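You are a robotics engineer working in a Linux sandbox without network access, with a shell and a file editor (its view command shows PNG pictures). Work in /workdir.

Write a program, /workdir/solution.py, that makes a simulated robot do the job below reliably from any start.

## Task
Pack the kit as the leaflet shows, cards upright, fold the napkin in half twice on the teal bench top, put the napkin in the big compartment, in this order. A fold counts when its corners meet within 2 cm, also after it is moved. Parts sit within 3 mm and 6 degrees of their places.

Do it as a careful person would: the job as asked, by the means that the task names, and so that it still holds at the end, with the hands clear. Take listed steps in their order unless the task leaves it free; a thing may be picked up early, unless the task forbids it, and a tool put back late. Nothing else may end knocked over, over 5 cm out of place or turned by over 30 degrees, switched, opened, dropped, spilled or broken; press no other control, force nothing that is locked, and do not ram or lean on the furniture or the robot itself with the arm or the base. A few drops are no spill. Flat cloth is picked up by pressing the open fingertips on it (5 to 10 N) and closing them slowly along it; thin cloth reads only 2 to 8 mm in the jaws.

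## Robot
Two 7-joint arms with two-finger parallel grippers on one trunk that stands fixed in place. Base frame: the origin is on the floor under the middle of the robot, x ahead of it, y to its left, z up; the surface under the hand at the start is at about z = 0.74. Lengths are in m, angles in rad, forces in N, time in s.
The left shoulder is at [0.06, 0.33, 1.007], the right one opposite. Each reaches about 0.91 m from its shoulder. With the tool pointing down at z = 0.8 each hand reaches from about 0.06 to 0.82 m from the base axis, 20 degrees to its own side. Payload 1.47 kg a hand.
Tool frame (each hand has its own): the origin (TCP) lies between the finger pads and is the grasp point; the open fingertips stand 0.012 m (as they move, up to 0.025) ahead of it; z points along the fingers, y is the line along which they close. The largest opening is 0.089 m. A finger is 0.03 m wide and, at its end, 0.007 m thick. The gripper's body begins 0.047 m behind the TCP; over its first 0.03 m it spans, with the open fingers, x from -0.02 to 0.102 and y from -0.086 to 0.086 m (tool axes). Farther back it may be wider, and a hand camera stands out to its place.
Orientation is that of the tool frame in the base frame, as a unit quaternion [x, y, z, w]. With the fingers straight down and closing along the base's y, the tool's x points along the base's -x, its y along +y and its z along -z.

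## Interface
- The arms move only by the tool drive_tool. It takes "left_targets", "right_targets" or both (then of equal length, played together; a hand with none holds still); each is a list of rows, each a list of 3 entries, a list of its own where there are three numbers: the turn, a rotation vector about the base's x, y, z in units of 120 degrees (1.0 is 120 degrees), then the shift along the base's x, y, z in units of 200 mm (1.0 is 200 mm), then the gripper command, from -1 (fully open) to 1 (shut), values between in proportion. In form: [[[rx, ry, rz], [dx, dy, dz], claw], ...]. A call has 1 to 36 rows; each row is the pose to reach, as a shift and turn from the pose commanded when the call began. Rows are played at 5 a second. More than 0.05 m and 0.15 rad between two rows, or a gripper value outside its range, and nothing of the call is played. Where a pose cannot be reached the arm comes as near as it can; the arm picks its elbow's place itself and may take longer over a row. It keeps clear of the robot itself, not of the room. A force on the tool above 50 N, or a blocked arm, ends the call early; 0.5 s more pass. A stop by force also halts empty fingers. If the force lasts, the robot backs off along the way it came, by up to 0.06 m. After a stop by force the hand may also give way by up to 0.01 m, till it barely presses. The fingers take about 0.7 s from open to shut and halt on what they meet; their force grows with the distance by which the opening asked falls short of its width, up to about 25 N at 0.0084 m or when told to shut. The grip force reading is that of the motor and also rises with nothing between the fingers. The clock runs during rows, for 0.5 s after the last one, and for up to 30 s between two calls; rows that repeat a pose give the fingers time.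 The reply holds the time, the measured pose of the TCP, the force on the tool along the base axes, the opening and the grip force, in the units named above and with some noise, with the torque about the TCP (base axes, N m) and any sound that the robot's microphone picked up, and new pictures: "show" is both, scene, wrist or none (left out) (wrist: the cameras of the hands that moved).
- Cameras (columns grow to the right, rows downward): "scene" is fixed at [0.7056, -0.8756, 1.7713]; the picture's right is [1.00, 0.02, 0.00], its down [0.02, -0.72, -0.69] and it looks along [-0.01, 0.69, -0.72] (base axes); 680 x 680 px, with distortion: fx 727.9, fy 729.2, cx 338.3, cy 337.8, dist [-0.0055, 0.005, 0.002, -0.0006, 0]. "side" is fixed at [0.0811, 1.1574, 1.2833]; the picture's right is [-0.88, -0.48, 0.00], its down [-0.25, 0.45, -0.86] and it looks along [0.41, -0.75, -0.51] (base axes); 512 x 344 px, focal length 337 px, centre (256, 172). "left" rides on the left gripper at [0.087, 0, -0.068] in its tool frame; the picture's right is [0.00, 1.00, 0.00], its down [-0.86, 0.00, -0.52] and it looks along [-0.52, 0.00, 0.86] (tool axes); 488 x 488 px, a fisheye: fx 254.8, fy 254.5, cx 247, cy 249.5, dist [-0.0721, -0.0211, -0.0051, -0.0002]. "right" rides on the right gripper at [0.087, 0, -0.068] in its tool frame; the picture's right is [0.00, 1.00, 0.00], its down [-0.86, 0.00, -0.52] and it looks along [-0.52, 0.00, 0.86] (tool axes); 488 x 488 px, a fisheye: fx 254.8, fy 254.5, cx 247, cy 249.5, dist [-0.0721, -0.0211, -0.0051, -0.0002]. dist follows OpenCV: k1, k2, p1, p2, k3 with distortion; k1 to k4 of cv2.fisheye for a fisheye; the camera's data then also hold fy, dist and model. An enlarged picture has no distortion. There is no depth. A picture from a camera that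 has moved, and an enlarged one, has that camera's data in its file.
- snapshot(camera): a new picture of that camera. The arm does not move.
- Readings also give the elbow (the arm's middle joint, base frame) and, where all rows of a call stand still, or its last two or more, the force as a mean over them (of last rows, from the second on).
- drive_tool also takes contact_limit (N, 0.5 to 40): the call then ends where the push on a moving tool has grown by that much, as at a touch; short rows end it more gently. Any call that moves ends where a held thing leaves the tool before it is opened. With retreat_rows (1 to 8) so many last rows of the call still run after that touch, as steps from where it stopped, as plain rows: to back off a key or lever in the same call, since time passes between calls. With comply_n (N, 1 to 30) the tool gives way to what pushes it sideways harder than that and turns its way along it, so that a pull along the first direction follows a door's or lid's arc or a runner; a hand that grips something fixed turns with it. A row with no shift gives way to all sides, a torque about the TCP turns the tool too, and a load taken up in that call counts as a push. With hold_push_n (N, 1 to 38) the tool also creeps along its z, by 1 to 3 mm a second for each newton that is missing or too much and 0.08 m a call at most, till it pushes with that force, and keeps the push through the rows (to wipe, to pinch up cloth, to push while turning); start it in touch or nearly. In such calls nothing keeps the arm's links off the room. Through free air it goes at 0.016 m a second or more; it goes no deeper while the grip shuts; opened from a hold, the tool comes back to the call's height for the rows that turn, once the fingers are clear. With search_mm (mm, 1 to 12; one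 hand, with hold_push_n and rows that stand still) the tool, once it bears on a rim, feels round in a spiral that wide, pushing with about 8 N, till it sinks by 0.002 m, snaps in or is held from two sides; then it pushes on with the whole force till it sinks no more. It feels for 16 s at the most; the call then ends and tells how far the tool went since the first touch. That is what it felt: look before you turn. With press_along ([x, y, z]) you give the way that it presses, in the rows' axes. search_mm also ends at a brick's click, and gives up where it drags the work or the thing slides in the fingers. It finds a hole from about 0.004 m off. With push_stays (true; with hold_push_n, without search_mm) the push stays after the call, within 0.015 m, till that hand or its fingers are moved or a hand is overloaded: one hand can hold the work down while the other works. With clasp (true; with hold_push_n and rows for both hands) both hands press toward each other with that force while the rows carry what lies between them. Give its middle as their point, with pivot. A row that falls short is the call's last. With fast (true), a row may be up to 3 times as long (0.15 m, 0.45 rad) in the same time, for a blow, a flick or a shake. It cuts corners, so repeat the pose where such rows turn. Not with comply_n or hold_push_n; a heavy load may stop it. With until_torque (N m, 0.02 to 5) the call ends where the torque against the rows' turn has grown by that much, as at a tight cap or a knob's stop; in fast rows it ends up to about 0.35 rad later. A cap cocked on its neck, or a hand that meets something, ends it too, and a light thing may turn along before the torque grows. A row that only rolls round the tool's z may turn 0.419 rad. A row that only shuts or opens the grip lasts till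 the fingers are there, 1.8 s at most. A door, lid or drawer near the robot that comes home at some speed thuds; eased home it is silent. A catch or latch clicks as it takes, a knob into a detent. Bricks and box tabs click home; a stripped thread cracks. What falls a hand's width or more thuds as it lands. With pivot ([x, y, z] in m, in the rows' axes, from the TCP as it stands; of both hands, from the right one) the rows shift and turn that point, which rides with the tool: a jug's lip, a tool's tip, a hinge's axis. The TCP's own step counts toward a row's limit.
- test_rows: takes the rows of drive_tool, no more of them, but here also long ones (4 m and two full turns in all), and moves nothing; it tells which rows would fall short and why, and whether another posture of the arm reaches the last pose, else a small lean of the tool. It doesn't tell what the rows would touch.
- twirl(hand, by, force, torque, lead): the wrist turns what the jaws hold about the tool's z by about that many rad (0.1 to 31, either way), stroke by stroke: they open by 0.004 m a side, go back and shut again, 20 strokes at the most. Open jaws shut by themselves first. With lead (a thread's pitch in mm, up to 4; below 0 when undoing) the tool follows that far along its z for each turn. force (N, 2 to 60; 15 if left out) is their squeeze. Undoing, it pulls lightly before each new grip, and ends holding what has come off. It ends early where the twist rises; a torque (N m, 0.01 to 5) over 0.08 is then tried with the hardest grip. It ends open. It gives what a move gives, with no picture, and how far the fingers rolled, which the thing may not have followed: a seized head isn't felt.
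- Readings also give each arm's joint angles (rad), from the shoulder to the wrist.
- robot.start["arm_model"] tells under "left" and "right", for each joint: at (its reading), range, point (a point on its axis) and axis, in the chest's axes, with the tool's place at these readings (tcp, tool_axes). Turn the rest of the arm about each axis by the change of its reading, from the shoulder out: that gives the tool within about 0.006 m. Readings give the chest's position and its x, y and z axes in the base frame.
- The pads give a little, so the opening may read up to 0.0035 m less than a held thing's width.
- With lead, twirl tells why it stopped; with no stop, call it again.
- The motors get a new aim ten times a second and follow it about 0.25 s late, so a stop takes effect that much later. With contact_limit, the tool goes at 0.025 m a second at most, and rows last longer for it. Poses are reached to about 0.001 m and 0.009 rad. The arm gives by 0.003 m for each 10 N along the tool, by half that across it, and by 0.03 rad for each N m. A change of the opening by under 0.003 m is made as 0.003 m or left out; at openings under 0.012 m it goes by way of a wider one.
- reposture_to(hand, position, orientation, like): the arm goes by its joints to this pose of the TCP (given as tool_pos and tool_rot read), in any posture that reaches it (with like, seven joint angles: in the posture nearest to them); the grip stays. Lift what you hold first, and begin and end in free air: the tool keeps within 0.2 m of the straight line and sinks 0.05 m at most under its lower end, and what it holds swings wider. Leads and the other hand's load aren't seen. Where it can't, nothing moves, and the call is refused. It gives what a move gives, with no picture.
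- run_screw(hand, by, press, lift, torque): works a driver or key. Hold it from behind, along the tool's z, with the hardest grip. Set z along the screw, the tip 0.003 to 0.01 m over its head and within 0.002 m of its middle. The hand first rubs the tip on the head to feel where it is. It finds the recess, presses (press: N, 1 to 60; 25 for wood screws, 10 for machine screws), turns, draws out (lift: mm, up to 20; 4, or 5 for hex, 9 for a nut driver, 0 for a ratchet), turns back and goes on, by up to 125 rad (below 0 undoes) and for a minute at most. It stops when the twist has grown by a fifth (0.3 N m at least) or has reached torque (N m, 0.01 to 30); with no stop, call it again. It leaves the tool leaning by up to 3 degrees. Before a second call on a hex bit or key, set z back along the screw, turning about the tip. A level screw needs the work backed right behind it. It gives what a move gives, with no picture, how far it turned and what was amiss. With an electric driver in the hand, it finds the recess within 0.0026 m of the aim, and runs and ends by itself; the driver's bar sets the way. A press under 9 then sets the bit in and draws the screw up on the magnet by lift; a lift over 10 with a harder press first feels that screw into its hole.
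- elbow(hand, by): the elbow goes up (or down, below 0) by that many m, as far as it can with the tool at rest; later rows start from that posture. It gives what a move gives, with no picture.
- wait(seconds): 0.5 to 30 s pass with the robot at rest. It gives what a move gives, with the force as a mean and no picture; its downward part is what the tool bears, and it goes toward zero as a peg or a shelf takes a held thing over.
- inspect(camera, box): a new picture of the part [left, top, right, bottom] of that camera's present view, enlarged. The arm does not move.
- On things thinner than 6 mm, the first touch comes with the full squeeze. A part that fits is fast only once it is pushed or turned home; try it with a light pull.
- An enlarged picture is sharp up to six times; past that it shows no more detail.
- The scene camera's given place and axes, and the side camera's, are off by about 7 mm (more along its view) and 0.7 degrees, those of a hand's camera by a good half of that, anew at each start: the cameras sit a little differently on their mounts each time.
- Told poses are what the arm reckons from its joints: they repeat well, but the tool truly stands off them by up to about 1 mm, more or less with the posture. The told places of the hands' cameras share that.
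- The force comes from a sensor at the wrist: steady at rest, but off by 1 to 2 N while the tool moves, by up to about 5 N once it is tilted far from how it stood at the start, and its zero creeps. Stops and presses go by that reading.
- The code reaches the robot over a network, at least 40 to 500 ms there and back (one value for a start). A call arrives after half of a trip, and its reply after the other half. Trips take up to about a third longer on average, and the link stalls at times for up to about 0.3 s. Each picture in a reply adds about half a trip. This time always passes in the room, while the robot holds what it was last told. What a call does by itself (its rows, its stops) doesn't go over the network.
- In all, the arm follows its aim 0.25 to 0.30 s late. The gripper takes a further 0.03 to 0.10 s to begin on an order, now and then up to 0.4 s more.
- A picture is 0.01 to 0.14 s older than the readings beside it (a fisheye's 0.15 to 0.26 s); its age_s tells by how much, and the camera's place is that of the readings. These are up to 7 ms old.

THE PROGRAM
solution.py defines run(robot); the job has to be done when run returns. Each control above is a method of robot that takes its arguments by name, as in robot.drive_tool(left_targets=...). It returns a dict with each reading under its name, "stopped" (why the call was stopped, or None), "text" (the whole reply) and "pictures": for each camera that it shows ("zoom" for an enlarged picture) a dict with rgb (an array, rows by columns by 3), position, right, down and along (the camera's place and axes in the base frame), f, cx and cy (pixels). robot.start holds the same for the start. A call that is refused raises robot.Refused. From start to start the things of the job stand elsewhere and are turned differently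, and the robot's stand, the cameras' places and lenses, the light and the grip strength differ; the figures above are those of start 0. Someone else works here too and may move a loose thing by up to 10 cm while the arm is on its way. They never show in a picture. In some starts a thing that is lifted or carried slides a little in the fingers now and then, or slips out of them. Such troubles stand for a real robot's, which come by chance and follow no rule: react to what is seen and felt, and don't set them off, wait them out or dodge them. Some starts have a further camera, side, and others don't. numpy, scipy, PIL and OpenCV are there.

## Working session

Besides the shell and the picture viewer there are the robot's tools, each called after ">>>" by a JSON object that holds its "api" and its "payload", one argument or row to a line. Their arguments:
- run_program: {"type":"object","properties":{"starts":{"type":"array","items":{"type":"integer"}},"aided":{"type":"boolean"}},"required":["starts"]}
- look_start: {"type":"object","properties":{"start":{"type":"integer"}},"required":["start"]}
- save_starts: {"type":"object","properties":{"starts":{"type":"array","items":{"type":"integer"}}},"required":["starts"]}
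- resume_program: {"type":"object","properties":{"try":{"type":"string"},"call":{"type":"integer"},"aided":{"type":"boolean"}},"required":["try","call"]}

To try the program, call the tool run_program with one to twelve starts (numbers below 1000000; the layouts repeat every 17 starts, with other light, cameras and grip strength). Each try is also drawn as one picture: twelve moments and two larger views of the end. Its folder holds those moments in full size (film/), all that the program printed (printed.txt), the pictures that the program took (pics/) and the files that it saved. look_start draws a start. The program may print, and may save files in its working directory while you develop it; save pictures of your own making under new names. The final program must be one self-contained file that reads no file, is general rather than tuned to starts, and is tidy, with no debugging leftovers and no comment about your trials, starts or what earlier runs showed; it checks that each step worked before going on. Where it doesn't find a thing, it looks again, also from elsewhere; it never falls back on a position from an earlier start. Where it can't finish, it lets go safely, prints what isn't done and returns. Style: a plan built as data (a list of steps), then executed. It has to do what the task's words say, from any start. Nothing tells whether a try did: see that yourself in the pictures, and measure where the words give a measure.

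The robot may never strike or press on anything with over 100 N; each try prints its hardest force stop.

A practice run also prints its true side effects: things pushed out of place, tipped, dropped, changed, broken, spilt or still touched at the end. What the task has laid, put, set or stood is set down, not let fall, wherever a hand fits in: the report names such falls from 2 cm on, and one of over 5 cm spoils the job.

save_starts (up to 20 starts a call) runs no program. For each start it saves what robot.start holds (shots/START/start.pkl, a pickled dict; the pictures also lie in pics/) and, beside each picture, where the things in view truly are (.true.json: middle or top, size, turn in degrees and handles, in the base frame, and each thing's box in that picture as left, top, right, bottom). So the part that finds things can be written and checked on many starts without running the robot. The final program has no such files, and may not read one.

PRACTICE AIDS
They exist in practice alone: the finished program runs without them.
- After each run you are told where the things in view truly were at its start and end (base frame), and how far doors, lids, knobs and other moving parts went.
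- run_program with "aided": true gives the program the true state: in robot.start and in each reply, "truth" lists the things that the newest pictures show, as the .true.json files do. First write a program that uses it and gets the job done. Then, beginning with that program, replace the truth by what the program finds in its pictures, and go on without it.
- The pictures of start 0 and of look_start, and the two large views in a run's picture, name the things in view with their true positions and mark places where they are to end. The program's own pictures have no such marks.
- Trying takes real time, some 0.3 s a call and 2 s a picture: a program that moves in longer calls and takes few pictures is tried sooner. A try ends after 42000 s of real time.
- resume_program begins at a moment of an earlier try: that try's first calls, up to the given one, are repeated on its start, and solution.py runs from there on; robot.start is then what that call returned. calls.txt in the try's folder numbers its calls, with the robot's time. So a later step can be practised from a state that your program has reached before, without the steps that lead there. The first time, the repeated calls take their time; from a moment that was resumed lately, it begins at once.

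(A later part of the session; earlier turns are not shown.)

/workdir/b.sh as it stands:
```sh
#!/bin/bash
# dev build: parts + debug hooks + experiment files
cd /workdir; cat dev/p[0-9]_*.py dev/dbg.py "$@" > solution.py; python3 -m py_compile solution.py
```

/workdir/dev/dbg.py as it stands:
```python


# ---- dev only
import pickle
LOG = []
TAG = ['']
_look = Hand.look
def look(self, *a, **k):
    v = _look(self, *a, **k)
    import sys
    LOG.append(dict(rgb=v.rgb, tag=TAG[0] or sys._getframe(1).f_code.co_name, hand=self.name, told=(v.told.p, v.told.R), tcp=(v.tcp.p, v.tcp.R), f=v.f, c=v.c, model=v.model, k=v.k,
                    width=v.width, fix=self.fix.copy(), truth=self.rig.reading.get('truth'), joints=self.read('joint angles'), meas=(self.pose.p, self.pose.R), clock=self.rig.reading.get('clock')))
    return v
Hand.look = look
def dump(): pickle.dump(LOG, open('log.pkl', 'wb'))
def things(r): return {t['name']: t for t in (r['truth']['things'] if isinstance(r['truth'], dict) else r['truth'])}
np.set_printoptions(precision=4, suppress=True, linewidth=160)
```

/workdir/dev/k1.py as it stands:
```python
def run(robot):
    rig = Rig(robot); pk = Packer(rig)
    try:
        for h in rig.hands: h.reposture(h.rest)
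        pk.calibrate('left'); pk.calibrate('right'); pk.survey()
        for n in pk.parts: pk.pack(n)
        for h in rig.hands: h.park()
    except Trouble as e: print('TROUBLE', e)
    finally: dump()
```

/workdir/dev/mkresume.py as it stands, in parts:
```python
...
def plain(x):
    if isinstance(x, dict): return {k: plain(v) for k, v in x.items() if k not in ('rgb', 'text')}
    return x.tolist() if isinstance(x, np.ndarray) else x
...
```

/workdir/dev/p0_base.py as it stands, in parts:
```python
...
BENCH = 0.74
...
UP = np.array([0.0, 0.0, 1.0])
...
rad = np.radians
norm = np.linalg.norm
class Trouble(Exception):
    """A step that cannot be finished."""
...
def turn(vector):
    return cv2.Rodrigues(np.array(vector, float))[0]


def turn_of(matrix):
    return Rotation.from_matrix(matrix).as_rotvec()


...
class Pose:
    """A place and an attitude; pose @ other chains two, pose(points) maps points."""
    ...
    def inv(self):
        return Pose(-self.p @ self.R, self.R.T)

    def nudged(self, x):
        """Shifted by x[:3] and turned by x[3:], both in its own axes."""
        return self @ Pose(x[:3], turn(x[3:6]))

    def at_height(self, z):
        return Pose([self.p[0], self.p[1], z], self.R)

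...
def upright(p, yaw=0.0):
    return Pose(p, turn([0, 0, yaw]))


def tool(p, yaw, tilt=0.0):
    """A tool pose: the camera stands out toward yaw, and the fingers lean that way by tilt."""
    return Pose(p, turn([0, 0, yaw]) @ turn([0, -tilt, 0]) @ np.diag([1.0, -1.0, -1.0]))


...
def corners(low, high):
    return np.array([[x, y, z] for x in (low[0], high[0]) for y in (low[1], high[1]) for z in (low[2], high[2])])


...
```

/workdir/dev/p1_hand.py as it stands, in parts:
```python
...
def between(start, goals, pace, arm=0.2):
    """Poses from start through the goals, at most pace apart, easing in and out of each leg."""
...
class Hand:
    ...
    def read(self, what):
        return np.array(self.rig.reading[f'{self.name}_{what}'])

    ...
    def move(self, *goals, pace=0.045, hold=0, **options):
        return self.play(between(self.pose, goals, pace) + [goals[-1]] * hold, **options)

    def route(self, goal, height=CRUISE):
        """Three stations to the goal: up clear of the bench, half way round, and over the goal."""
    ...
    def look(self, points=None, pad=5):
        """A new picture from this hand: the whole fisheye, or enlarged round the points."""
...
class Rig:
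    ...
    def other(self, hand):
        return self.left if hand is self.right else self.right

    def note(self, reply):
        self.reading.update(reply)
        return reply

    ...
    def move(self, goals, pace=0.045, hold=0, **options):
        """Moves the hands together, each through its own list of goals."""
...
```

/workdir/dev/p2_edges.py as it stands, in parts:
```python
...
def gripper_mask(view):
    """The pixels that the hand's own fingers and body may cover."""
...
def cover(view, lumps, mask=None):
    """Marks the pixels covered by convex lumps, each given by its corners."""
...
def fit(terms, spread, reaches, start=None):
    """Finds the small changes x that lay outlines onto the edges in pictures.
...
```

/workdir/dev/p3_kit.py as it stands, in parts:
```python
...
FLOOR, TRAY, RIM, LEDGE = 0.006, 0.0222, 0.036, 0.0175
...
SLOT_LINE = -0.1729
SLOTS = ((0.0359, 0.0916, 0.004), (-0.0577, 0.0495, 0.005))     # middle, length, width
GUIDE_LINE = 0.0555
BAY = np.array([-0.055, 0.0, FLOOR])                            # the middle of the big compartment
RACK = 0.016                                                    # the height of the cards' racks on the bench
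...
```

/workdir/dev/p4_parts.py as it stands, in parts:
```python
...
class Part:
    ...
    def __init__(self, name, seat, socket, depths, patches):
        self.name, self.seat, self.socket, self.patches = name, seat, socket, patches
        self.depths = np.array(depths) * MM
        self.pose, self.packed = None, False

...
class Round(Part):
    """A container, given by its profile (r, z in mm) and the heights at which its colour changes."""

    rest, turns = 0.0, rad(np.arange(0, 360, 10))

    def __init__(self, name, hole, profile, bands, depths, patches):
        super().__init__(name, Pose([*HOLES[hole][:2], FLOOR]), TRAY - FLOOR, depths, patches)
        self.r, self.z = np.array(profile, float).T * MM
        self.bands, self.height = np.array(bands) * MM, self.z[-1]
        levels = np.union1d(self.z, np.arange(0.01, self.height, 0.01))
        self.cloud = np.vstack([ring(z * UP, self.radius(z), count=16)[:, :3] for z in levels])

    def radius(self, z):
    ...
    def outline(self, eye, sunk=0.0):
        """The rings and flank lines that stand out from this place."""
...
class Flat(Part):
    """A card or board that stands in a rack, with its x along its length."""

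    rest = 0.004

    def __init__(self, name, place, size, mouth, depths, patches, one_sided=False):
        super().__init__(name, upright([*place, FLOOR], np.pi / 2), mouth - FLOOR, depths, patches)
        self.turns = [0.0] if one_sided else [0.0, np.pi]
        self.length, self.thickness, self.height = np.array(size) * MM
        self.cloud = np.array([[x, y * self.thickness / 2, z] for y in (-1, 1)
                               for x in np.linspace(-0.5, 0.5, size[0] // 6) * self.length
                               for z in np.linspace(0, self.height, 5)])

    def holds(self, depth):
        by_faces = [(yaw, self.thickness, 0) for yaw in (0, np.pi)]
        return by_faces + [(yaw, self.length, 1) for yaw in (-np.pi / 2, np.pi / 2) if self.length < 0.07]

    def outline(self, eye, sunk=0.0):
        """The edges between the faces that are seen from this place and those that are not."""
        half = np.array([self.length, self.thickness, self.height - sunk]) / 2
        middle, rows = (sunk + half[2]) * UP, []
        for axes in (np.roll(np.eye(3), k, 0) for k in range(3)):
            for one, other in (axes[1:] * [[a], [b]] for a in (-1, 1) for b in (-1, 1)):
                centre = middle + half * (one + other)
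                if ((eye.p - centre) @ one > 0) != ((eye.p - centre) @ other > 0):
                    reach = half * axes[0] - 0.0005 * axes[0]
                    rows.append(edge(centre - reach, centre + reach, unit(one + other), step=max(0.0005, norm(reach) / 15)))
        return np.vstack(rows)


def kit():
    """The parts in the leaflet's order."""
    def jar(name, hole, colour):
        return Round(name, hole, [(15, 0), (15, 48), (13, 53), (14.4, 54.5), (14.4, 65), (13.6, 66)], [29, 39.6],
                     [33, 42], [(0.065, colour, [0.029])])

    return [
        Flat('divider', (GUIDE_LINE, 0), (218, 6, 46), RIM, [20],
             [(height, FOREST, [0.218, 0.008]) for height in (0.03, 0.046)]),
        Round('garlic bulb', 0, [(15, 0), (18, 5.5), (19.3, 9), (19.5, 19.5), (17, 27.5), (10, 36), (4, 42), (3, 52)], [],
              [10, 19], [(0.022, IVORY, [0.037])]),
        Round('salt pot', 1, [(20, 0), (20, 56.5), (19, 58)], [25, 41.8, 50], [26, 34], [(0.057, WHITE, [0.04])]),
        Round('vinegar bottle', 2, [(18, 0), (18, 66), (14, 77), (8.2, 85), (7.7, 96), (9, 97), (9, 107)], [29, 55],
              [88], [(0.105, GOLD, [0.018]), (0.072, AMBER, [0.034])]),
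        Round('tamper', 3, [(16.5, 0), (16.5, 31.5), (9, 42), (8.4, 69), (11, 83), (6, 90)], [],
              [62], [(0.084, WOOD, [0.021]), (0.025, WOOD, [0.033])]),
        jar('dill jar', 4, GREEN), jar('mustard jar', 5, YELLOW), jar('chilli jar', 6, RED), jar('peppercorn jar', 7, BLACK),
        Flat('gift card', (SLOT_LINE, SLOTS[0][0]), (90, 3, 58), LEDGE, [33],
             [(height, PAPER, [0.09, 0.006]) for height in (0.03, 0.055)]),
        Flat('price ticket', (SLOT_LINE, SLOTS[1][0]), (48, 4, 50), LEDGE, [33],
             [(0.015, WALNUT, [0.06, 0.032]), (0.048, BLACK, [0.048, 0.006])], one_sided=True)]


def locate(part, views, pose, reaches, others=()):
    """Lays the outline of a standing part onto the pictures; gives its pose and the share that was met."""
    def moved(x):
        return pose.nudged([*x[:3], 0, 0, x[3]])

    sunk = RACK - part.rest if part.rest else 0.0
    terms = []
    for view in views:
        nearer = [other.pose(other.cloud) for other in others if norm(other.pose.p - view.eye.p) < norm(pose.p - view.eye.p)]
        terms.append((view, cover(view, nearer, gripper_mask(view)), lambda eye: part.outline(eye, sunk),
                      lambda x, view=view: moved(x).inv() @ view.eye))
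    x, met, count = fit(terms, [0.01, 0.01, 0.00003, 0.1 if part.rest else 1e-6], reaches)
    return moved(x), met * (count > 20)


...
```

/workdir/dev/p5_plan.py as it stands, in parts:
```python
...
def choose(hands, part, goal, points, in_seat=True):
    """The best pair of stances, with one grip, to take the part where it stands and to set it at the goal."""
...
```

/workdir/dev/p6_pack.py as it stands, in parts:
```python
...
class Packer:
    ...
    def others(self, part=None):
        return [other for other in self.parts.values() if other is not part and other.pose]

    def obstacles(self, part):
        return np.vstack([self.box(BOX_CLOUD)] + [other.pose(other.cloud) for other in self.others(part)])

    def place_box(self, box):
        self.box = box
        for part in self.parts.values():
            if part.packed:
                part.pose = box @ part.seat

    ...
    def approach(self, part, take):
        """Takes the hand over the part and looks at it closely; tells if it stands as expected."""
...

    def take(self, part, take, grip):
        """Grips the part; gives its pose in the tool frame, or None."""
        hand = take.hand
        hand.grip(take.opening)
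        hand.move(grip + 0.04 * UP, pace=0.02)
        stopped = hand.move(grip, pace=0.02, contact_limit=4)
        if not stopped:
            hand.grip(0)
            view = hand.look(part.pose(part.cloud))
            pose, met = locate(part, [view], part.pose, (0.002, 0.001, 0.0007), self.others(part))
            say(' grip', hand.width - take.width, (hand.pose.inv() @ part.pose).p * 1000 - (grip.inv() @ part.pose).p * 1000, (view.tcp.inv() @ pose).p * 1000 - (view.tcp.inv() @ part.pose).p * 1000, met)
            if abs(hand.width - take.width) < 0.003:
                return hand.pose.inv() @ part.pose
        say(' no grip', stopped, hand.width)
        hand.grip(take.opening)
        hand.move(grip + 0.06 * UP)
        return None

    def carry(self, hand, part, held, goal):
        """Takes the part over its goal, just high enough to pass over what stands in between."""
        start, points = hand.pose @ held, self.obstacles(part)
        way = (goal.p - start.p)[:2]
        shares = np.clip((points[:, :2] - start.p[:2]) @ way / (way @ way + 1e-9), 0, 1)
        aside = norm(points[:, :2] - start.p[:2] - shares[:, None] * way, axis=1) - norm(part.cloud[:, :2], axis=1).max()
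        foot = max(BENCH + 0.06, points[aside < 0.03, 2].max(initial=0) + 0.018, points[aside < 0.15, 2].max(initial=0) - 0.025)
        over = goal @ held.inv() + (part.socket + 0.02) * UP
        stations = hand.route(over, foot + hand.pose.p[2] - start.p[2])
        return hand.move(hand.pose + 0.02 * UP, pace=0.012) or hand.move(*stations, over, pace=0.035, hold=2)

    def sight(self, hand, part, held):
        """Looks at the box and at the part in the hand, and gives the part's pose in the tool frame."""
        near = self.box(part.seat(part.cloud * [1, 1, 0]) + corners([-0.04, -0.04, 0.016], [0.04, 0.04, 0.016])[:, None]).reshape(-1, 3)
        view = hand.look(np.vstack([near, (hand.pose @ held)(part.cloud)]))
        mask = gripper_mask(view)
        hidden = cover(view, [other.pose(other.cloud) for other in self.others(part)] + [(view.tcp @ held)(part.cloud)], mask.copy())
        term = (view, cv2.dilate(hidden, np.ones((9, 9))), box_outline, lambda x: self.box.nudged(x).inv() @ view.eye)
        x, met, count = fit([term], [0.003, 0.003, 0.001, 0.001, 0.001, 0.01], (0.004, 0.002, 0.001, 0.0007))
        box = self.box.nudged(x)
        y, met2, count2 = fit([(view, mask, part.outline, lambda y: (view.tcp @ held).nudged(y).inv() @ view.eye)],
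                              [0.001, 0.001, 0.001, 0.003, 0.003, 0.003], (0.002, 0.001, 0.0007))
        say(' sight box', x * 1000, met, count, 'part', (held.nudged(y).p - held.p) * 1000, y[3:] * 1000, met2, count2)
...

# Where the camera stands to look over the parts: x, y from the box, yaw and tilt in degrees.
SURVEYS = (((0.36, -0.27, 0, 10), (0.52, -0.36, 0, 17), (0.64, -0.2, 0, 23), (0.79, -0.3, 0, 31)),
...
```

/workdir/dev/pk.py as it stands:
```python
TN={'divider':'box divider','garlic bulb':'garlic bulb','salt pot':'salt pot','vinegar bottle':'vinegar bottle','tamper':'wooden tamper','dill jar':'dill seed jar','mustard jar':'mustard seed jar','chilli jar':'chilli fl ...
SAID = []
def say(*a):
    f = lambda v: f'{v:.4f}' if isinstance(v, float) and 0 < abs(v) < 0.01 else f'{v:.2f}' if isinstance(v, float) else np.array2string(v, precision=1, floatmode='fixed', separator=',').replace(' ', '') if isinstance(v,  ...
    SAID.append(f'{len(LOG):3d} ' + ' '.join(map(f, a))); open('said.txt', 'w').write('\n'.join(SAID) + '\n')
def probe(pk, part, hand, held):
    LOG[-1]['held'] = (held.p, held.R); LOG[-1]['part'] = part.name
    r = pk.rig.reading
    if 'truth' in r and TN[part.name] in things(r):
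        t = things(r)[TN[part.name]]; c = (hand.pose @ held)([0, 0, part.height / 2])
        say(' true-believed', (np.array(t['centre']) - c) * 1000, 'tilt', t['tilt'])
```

```bash
cd /workdir; cat $(find runs/031_start1 -name said.txt)
```

```text
  7 left cal [3.7,1.8,-5.7,1.8,-7.1,0.4] 0.94
 14 right cal [-0.5,-0.8,9.5,7.4,4.2,7.5] 0.77
 18 survey []
 18 divider right 15.00 1.72 True
 19  pre None [0.7,0.5,0.0] -0.16 1.00
 20  grip -0.0001 [-0.3,0.4,-0.1] [0.0,0.3,-0.0] 0.00
 21  sight box [0.5,1.0,-0.2,0.0,0.4,1.9] 0.75 232 part [-0.1,-0.2,0.3] [-0.1,0.2,0.3] 1.00 20
 21  true-believed [-1.0,-0.2,0.0] tilt 0
 21  aim [-0.2,-0.3,33.1] [-7.2,-1.8,5.6]
 21  down stopped in row 5 (ri [0.7,-0.0,0.3] [0.0,0.1,0.4]
 21 garlic bulb right 35.00 5.08 True
 22  pre None [0.0,0.0,0.0] -0.0000 0.72
 23  grip -0.0013 [0.5,-0.2,0.0] [-0.3,0.6,-0.2] 0.77
 24  sight box [-0.8,1.0,-0.7,-0.1,-0.1,4.7] 0.88 50 part [-0.5,0.1,-0.2] [0.4,-0.3,0.0] 0.80 70
 24  true-believed [-0.6,0.1,-0.2] tilt 0
 24  aim [-0.2,-0.4,19.1] [-2.8,1.6,7.6]
 24  down stopped in row 3 (ri [0.4,0.7,1.0] [0.3,0.2,0.7]
 24 salt pot right 35.00 1.36 True
 25  pre None [0.3,0.1,-0.0] 0.0000 0.97
 26  grip 0.00 [0.2,0.4,0.2] [-0.0,0.1,-0.0] 0.90
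 27  sight box [-0.8,0.8,-1.3,-0.0,0.0,4.0] 0.90 50 part [0.1,-0.4,-0.2] [2.4,1.0,-0.0] 0.99 97
 27  true-believed [0.6,0.3,-0.9] tilt 0
 27  aim [0.0,0.1,18.8] [-1.2,-6.1,-8.4]
 27  down stopped in row 3 (ri [0.9,0.2,1.3] [0.7,0.1,0.2]
 27 vinegar bottle right 20.00 0.02 True
 28  pre None [0.2,0.8,0.0] -0.0000 0.77
 29  grip 0.0009 [0.5,0.1,0.2] [0.1,0.0,0.0] 0.75
 30  sight box [-0.5,0.6,-0.3,-0.1,-0.0,2.9] 0.81 94 part [-0.0,-0.5,-0.4] [1.3,-0.5,-0.0] 0.77 100
 30  true-believed [-0.2,0.2,-0.1] tilt 0
 30  aim [0.9,-0.5,19.6] [-9.5,-5.4,1.4]
 30  down stopped in row 3 (ri [0.5,0.3,0.3] [0.2,0.3,0.3]
 30 tamper right 20.00 0.05 True
 31  pre None [-0.1,-0.0,0.0] -0.0000 0.87
 32  grip -0.0004 [0.5,-0.2,0.6] [0.2,0.3,0.1] 0.75
 33  sight box [-0.3,1.0,-0.2,-0.0,-0.1,1.0] 0.90 52 part [-0.9,-0.1,0.6] [1.3,0.5,0.0] 0.87 63
 33  true-believed [0.8,0.0,-0.2] tilt 0
 33  aim [-0.5,0.5,19.7] [3.3,-1.9,-0.8]
 33  down stopped in row 3 (ri [1.1,0.0,0.1] [0.1,-0.3,0.8]
 33 dill jar right 20.00 0.01 True
 34  pre None [0.3,-0.6,0.0] -0.0000 0.93
 35  grip -0.0004 [-0.1,-0.2,0.5] [-0.2,0.6,-0.1] 0.85
 36  sight box [-0.5,1.1,0.6,0.0,-0.1,3.1] 0.88 66 part [0.2,-0.2,-0.2] [3.5,0.2,-0.0] 0.85 97
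 36  true-believed [0.5,0.4,-0.0] tilt 1
 36  aim [0.1,0.3,19.2] [-2.0,4.0,2.6]
 36  down stopped in row 3 (ri [0.4,-0.3,-0.7] [0.0,-0.3,0.5]
 36 mustard jar right 10.00 0.69 True
 37  pre None [0.6,-0.9,0.0] -0.0000 0.88
 38  grip -0.0004 [0.3,-0.3,0.1] [-0.2,0.5,-0.0] 0.90
 39  sight box [-0.4,1.1,0.3,0.1,-0.1,-0.1] 0.81 59 part [-0.1,-0.1,0.0] [2.6,0.1,-0.0] 0.84 96
 39  true-believed [0.0,0.0,-0.4] tilt 1
 39  aim [-0.7,-0.3,19.1] [3.0,-1.0,2.9]
 39  down None [0.4,-0.2,-0.4] [0.0,-0.7,1.9]
 39 chilli jar right 15.00 0.13 True
 40  pre None [0.4,-0.4,0.0] -0.0000 0.87
 41  grip -0.0004 [-0.1,0.4,-0.5] [0.4,0.5,0.1] 0.82
 42  sight box [0.1,1.2,0.4,0.0,-0.1,-1.4] 0.90 31 part [0.6,-0.5,0.0] [3.3,-0.4,0.0] 0.84 95
 42  true-believed [1.2,0.5,-0.1] tilt 0
 42  aim [-0.5,-0.0,19.2] [-1.6,0.5,0.5]
 42  down stopped in row 3 (ri [0.0,0.2,-0.5] [-0.1,-0.5,0.1]
 42 peppercorn jar right 10.00 0.36 True
 43  pre None [1.3,0.7,0.0] -0.0000 0.88
 44  grip -0.0004 [-1.0,-0.1,0.2] [0.0,0.7,-0.0] 0.78
 45  sight box [-0.3,0.5,-0.2,0.0,0.0,2.9] 1.00 34 part [-0.1,0.1,0.0] [1.3,-0.1,0.0] 0.95 94
 45  true-believed [0.4,-0.1,0.5] tilt 0
 45  aim [0.7,-0.4,19.5] [-3.0,-3.5,4.3]
 45  down stopped in row 3 (ri [-0.3,0.8,0.4] [0.0,0.2,-0.1]
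 45 gift card right 25.00 1.35 True
 46  pre None [-0.2,-0.6,0.0] -0.88 0.95
 47  grip 0.00 [-0.3,-0.1,-0.1] [0.2,0.5,0.1] 1.00
 48  sight box [0.6,0.6,0.0,0.0,-0.0,2.7] 1.00 26 part [0.8,0.2,0.3] [-0.1,-1.0,-0.1] 0.99 75
 48  true-believed [0.3,0.5,0.7] tilt 0
 48  aim [-0.1,0.7,14.9] [0.2,0.8,-1.7]
 48  down stopped in row 3 (ri [-0.7,-0.2,8.4] [0.1,-0.8,-0.4]
 48  search None [-2.3,0.1,-2.9] [-2.4,3.3,6.0]
 48 price ticket right 20.00 2.16 True
 49  pre None [0.3,0.4,-0.0] 0.19 0.95
 50  grip 0.0001 [-0.4,0.3,0.2] [0.5,-0.4,0.2] 0.89
 51  sight box [3.0,0.4,-0.1,-0.0,-0.0,-8.5] 0.69 36 part [-1.6,-0.5,1.4] [6.9,-0.1,0.0] 1.00 95
 51  true-believed [0.9,1.1,0.3] tilt 0
 51  aim [-0.0,0.0,14.4] [1.4,-0.9,-2.8]
 51  down None [0.8,-0.3,-2.0] [-0.6,-0.4,0.5]
```

```bash
cd /workdir; python3 dev/show.py 31 "[14,15,16,17,19,20,21,24,30,36,46,47,48,49,50,51]" 4 420
```

```text
(no output)
```

View /tmp/m1.png

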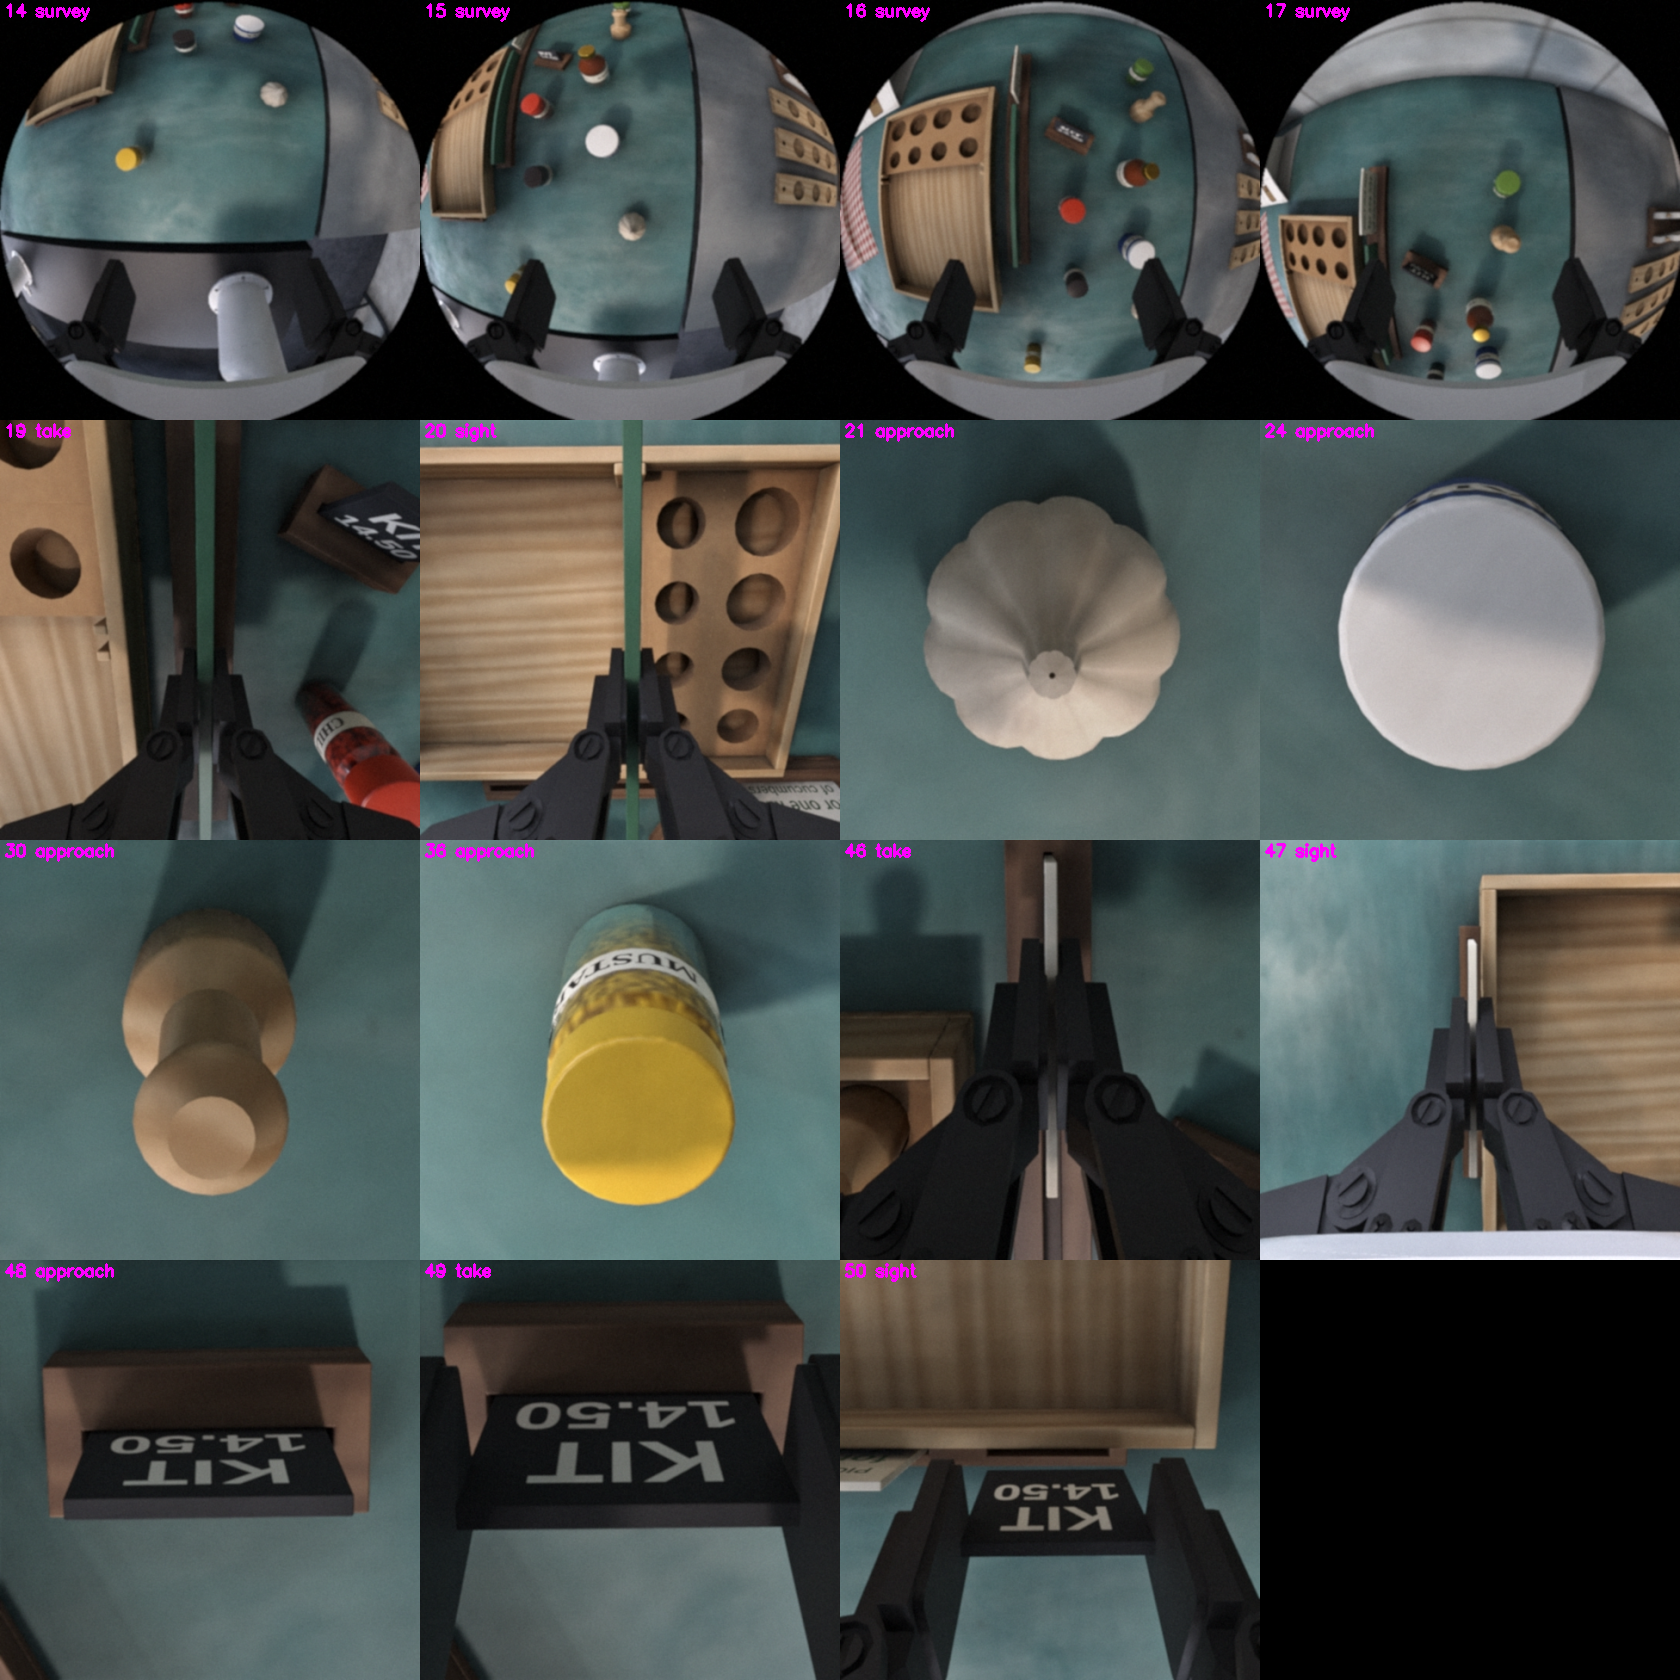

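```bash
cd /workdir; python3 - <<'E'
s=open('dev/p4_parts.py').read()
s=s.replace('''def __init__(self, name, place, size, mouth, depths, patches, one_sided=False):
        super().__init__(name, upright([*place, FLOOR], np.pi / 2), mouth - FLOOR, depths, patches)
''','''def __init__(self, name, place, size, mouth, depths, patches, one_sided=False):
        super().__init__(name, upright(place, np.pi / 2), mouth - place[2], depths, patches)
''')
s=s.replace("(GUIDE_LINE, 0), (218","(GUIDE_LINE, 0, FLOOR), (218").replace("(SLOT_LINE, SLOTS[0][0]), (90, 3, 58), LEDGE, [33]","(SLOT_LINE, SLOTS[0][0], 0.004), (90, 3, 58), LEDGE, [35]").replace("(SLOT_LINE, SLOTS[1][0]), (48, 4, 50), LEDGE, [33]","(SLOT_LINE, SLOTS[1][0], 0.004), (48, 4, 50), LEDGE, [34.5]")
s=s.replace("met * (count > 20)","met * (count > 12)")
s=s.replace("step=max(0.0005, norm(reach) / 15)))","step=np.clip(norm(reach) / 15, 0.0003, 0.004)))")
open('dev/p4_parts.py','w').write(s)

s=open('dev/p6_pack.py').read()
a=s.index("    def take(self"); b=s.index("# Where the camera stands")
s=s[:a]+'''    def take(self, part, take, grip):
        """Grips the part; gives its pose in the tool frame, or None."""
        hand = take.hand
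        hand.grip(take.opening)
        stopped = hand.move(grip + 0.03 * UP, grip, pace=0.02, contact_limit=4)
        if not stopped:
            hand.grip(0)
            if abs(hand.width - take.width) < 0.003:
                expected = hand.pose.inv() @ part.pose
                held, met = in_hand(hand, part, expected, firm=True)
                say(' grip', hand.width - take.width, (held.p - expected.p) * 1000, met)
                if met > 0.4:
                    return held
        say(' NO GRIP', stopped, hand.width)
        hand.grip(take.opening)
        hand.move(hand.pose + 0.06 * UP, pace=0.02)
        return None

    def carry(self, hand, part, held, goal):
        """Takes the part over its goal, just high enough to pass over what stands in between."""
        start, points = hand.pose @ held, self.obstacles(part)
        way = (goal.p - start.p)[:2]
        shares = np.clip((points[:, :2] - start.p[:2]) @ way / (way @ way + 1e-9), 0, 1)
        aside = norm(points[:, :2] - start.p[:2] - shares[:, None] * way, axis=1) - norm(part.cloud[:, :2], axis=1).max()
        foot = max(BENCH + 0.06, points[aside < 0.03, 2].max(initial=0) + 0.02, points[aside < 0.15, 2].max(initial=0) - 0.025)
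        stations = hand.route(goal @ held.inv(), foot + hand.pose.p[2] - start.p[2])
        return hand.move(hand.pose + 0.02 * UP, pace=0.012) or hand.move(*stations, pace=0.035, hold=2)

    def sight_box(self, hand, part, held):
        """The box's pose as this hand sees it from where it is, or None if it is not where it was."""
        view = hand.look(self.box(part.seat(corners([-0.1, -0.1, 0.016], [0.1, 0.1, 0.016]))))
        lumps = [other.pose(other.cloud) for other in self.others(part)] + [(view.tcp @ held)(part.cloud)]
        hidden = cv2.dilate(cover(view, lumps, gripper_mask(view)), np.ones((5, 5)))
        x, met, count = fit([(view, hidden, box_outline, lambda x: self.box.nudged(x).inv() @ view.eye)],
                            [0.003, 0.003, 0.001, 0.0005, 0.0005, 0.02], (0.005, 0.003, 0.002, 0.001, 0.0007))
        say(' box', x * 1000, met, count)
        return self.box.nudged([*x[:3], 0, 0, x[5]]) if met > 0.5 and count > 25 else None

    def lower(self, hand, part, held, goal):
        """Lowers the part gently into its seat, feeling round for it if need be; tells if it went all the way."""
        def miss(aim):
            return aim.inv() @ hand.pose @ held

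        def down(limit):
            hand.move(hand.pose + -(miss(goal).p[2] + 0.002) * UP, pace=0.01, contact_limit=limit)
            say('  down', limit, miss(goal).p * 1000, hand.read('contact_force'))
            return miss(goal).p[2]

        if hand.move(goal @ held.inv() + (part.socket + 0.012) * UP, pace=0.02, contact_limit=4):
            return False
        for k, offset in enumerate(FEELERS):
            aim = goal.nudged([*(np.array(offset) * part.play), part.socket + 0.003, 0, 0, 0])
            for j in range(4):
                hand.move(aim @ held.inv() + 0.0015 * (1 - j) * UP, pace=0.01, hold=1)
                if (abs(miss(aim)(part.sole) - part.sole)[:, :2] < 0.6 * part.play).all():
                    break
            say(' aim', offset, j, miss(aim).p * 1000, turn_of(miss(aim).R) * 1000)
            height = down(3)
            if 0.002 < height < part.socket - 0.0012:
                height = down(7)
            if height <= 0.002:
                return True
            hand.move(hand.pose + (part.socket + 0.005 - height) * UP, pace=0.01)
        return False

    def pack(self, name):
        part = self.parts[name]
        for _ in range(5):
            points, seated = self.obstacles(part), True
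            pair = choose(self.rig.hands, part, self.box @ part.seat, points)
            if not pair and not part.rest:
                pair, seated = choose(self.rig.hands, part, self.box @ Pose(BAY), points, False), False
            if not pair:
                raise Trouble(f'no hand can take the {name} to its seat')
            take, put = pair
            hand, grip, goal = take.hand, take.pose.inv() @ take.tool, self.box.inv() @ put.pose
            say(name, hand.name, np.degrees(np.arccos(-take.tool.R[2, 2])), choose.cost, seated)
            spin = part.pose.inv() @ take.pose
            if not self.approach(part, take):
                continue
            part.pose = part.pose @ spin
            held = self.take(part, take, part.pose @ grip)
            if not held:
                continue
            stopped = self.carry(hand, part, held, self.box @ goal)
            if stopped:
                say(' CARRY', stopped); probe(self, part, hand, held); raise Trouble('slip')
            for _ in range(3):
                box = self.sight_box(hand, part, held)
                if not box:
                    raise Trouble('box moved')
                before = held
                held, met = in_hand(hand, part, held)
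                say(' held', (held.p - before.p) * 1000, turn_of(held.R @ before.R.T) * 1000, met)
                probe(self, part, hand, held)
                self.place_box(box.at_height(BENCH))
                if self.lower(hand, part, held, box @ goal):
                    break
            else:
                raise Trouble('not in')
            hand.grip(put.opening)
            hand.move(hand.pose + 0.06 * UP, pace=0.02)
            part.pose, part.packed = self.box @ goal, seated
            if seated:
                return
        raise Trouble(f'the {name} cannot be packed')


def in_hand(hand, part, held, firm=False):
    """Looks at the part in the fingers; gives its pose in the tool frame and the share of its outline that was met.

    The pads let it slide and turn only in their own plane. Such a change is taken only if it is plain.
    """
    points = held(part.cloud)
    view = hand.look(hand.pose(points[points[:, 0] > -0.06]))
    eye, mask = view.tcp.inv() @ view.eye, gripper_mask(view)
    sunk = RACK - part.rest if firm and part.rest else 0.0
    down = -view.tcp.R[2]

    def attempt(spread, reaches, start):
        def moved(x):
            return Pose(x[:3], turn(x[3:6])) @ start

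        x, met, count = fit([(view, mask, lambda eye: part.outline(eye, sunk), lambda x: moved(x).inv() @ eye)], spread, reaches)
        return moved(x), met * (count > 12)

    if firm:
        pose, met = locate(part, [view], view.tcp @ held, (0.002, 0.001, 0.0007))
        return view.tcp.inv() @ pose, met
    kept = attempt([1e-5, 0.0005, 1e-5, 0.001, 1e-5, 0.001], (0.001, 0.0007), held)
    loose = [0.005, 0.0005, 0.005, 0.001, 0.05, 0.001]
    slid = attempt(loose, (0.003, 0.002, 0.001, 0.0007), held)
    say('  inhand', kept[1], slid[1], (slid[0].p - held.p) * 1000, turn_of(slid[0].R @ held.R.T) * 1000)
    if slid[1] < 0.7:
        starts = [Pose(drop * down, turn([0, pitch, 0])) @ held for drop in (0, 0.006, 0.012) for pitch in (-0.12, 0, 0.12)]
        slid = max([slid] + [attempt(loose, (0.004, 0.002, 0.001, 0.0007), start) for start in starts], key=lambda found: found[1])
    return slid if slid[1] > kept[1] + 0.15 else kept


# Where to try a part that meets the edge of its seat, in multiples of its play: along it and across it.
FEELERS = ((0, 0), (0, 1.4), (0, -1.4), (1.4, 0), (-1.4, 0))
'''+s[b:]
open('dev/p6_pack.py','w').write(s)
s=open('dev/p4_parts.py').read()
s=s.replace("    rest, turns = 0.0, rad(np.arange(0, 360, 10))\n","    rest, turns, play, sole = 0.0, rad(np.arange(0, 360, 10)), np.array([0.001, 0.001]), np.zeros((1, 3))\n")
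s=s.replace("    rest = 0.004\n","    rest, play = 0.004, np.array([0.0009, 0.0006])\n")
s=s.replace("        self.cloud = np.array([[x, y * self","        self.sole = np.array([[-0.5, 0, 0], [0.5, 0, 0]]) * self.length\n        self.cloud = np.array([[x, y * self")
open('dev/p4_parts.py','w').write(s)
s=open('dev/pk.py').read()
s=s.replace("        say(' true-believed'","        say('  true-believed'")
s+='''
def aftermath(pk):
    rig = pk.rig; rig.note(rig.robot.wait(seconds=2))
    for h in rig.hands: h.look()
    r = rig.note(rig.robot.snapshot(camera='scene')); LOG.append(dict(rgb=r['pictures']['scene']['rgb'], tag='scene'))
'''
open('dev/pk.py','w').write(s)
s=open('dev/k1.py').read()
s=s.replace("print('TROUBLE', e)","print('TROUBLE', e); aftermath(pk)")
open('dev/k1.py','w').write(s)
E
./b.sh dev/pk.py dev/k1.py
```

```text
(no output)
```

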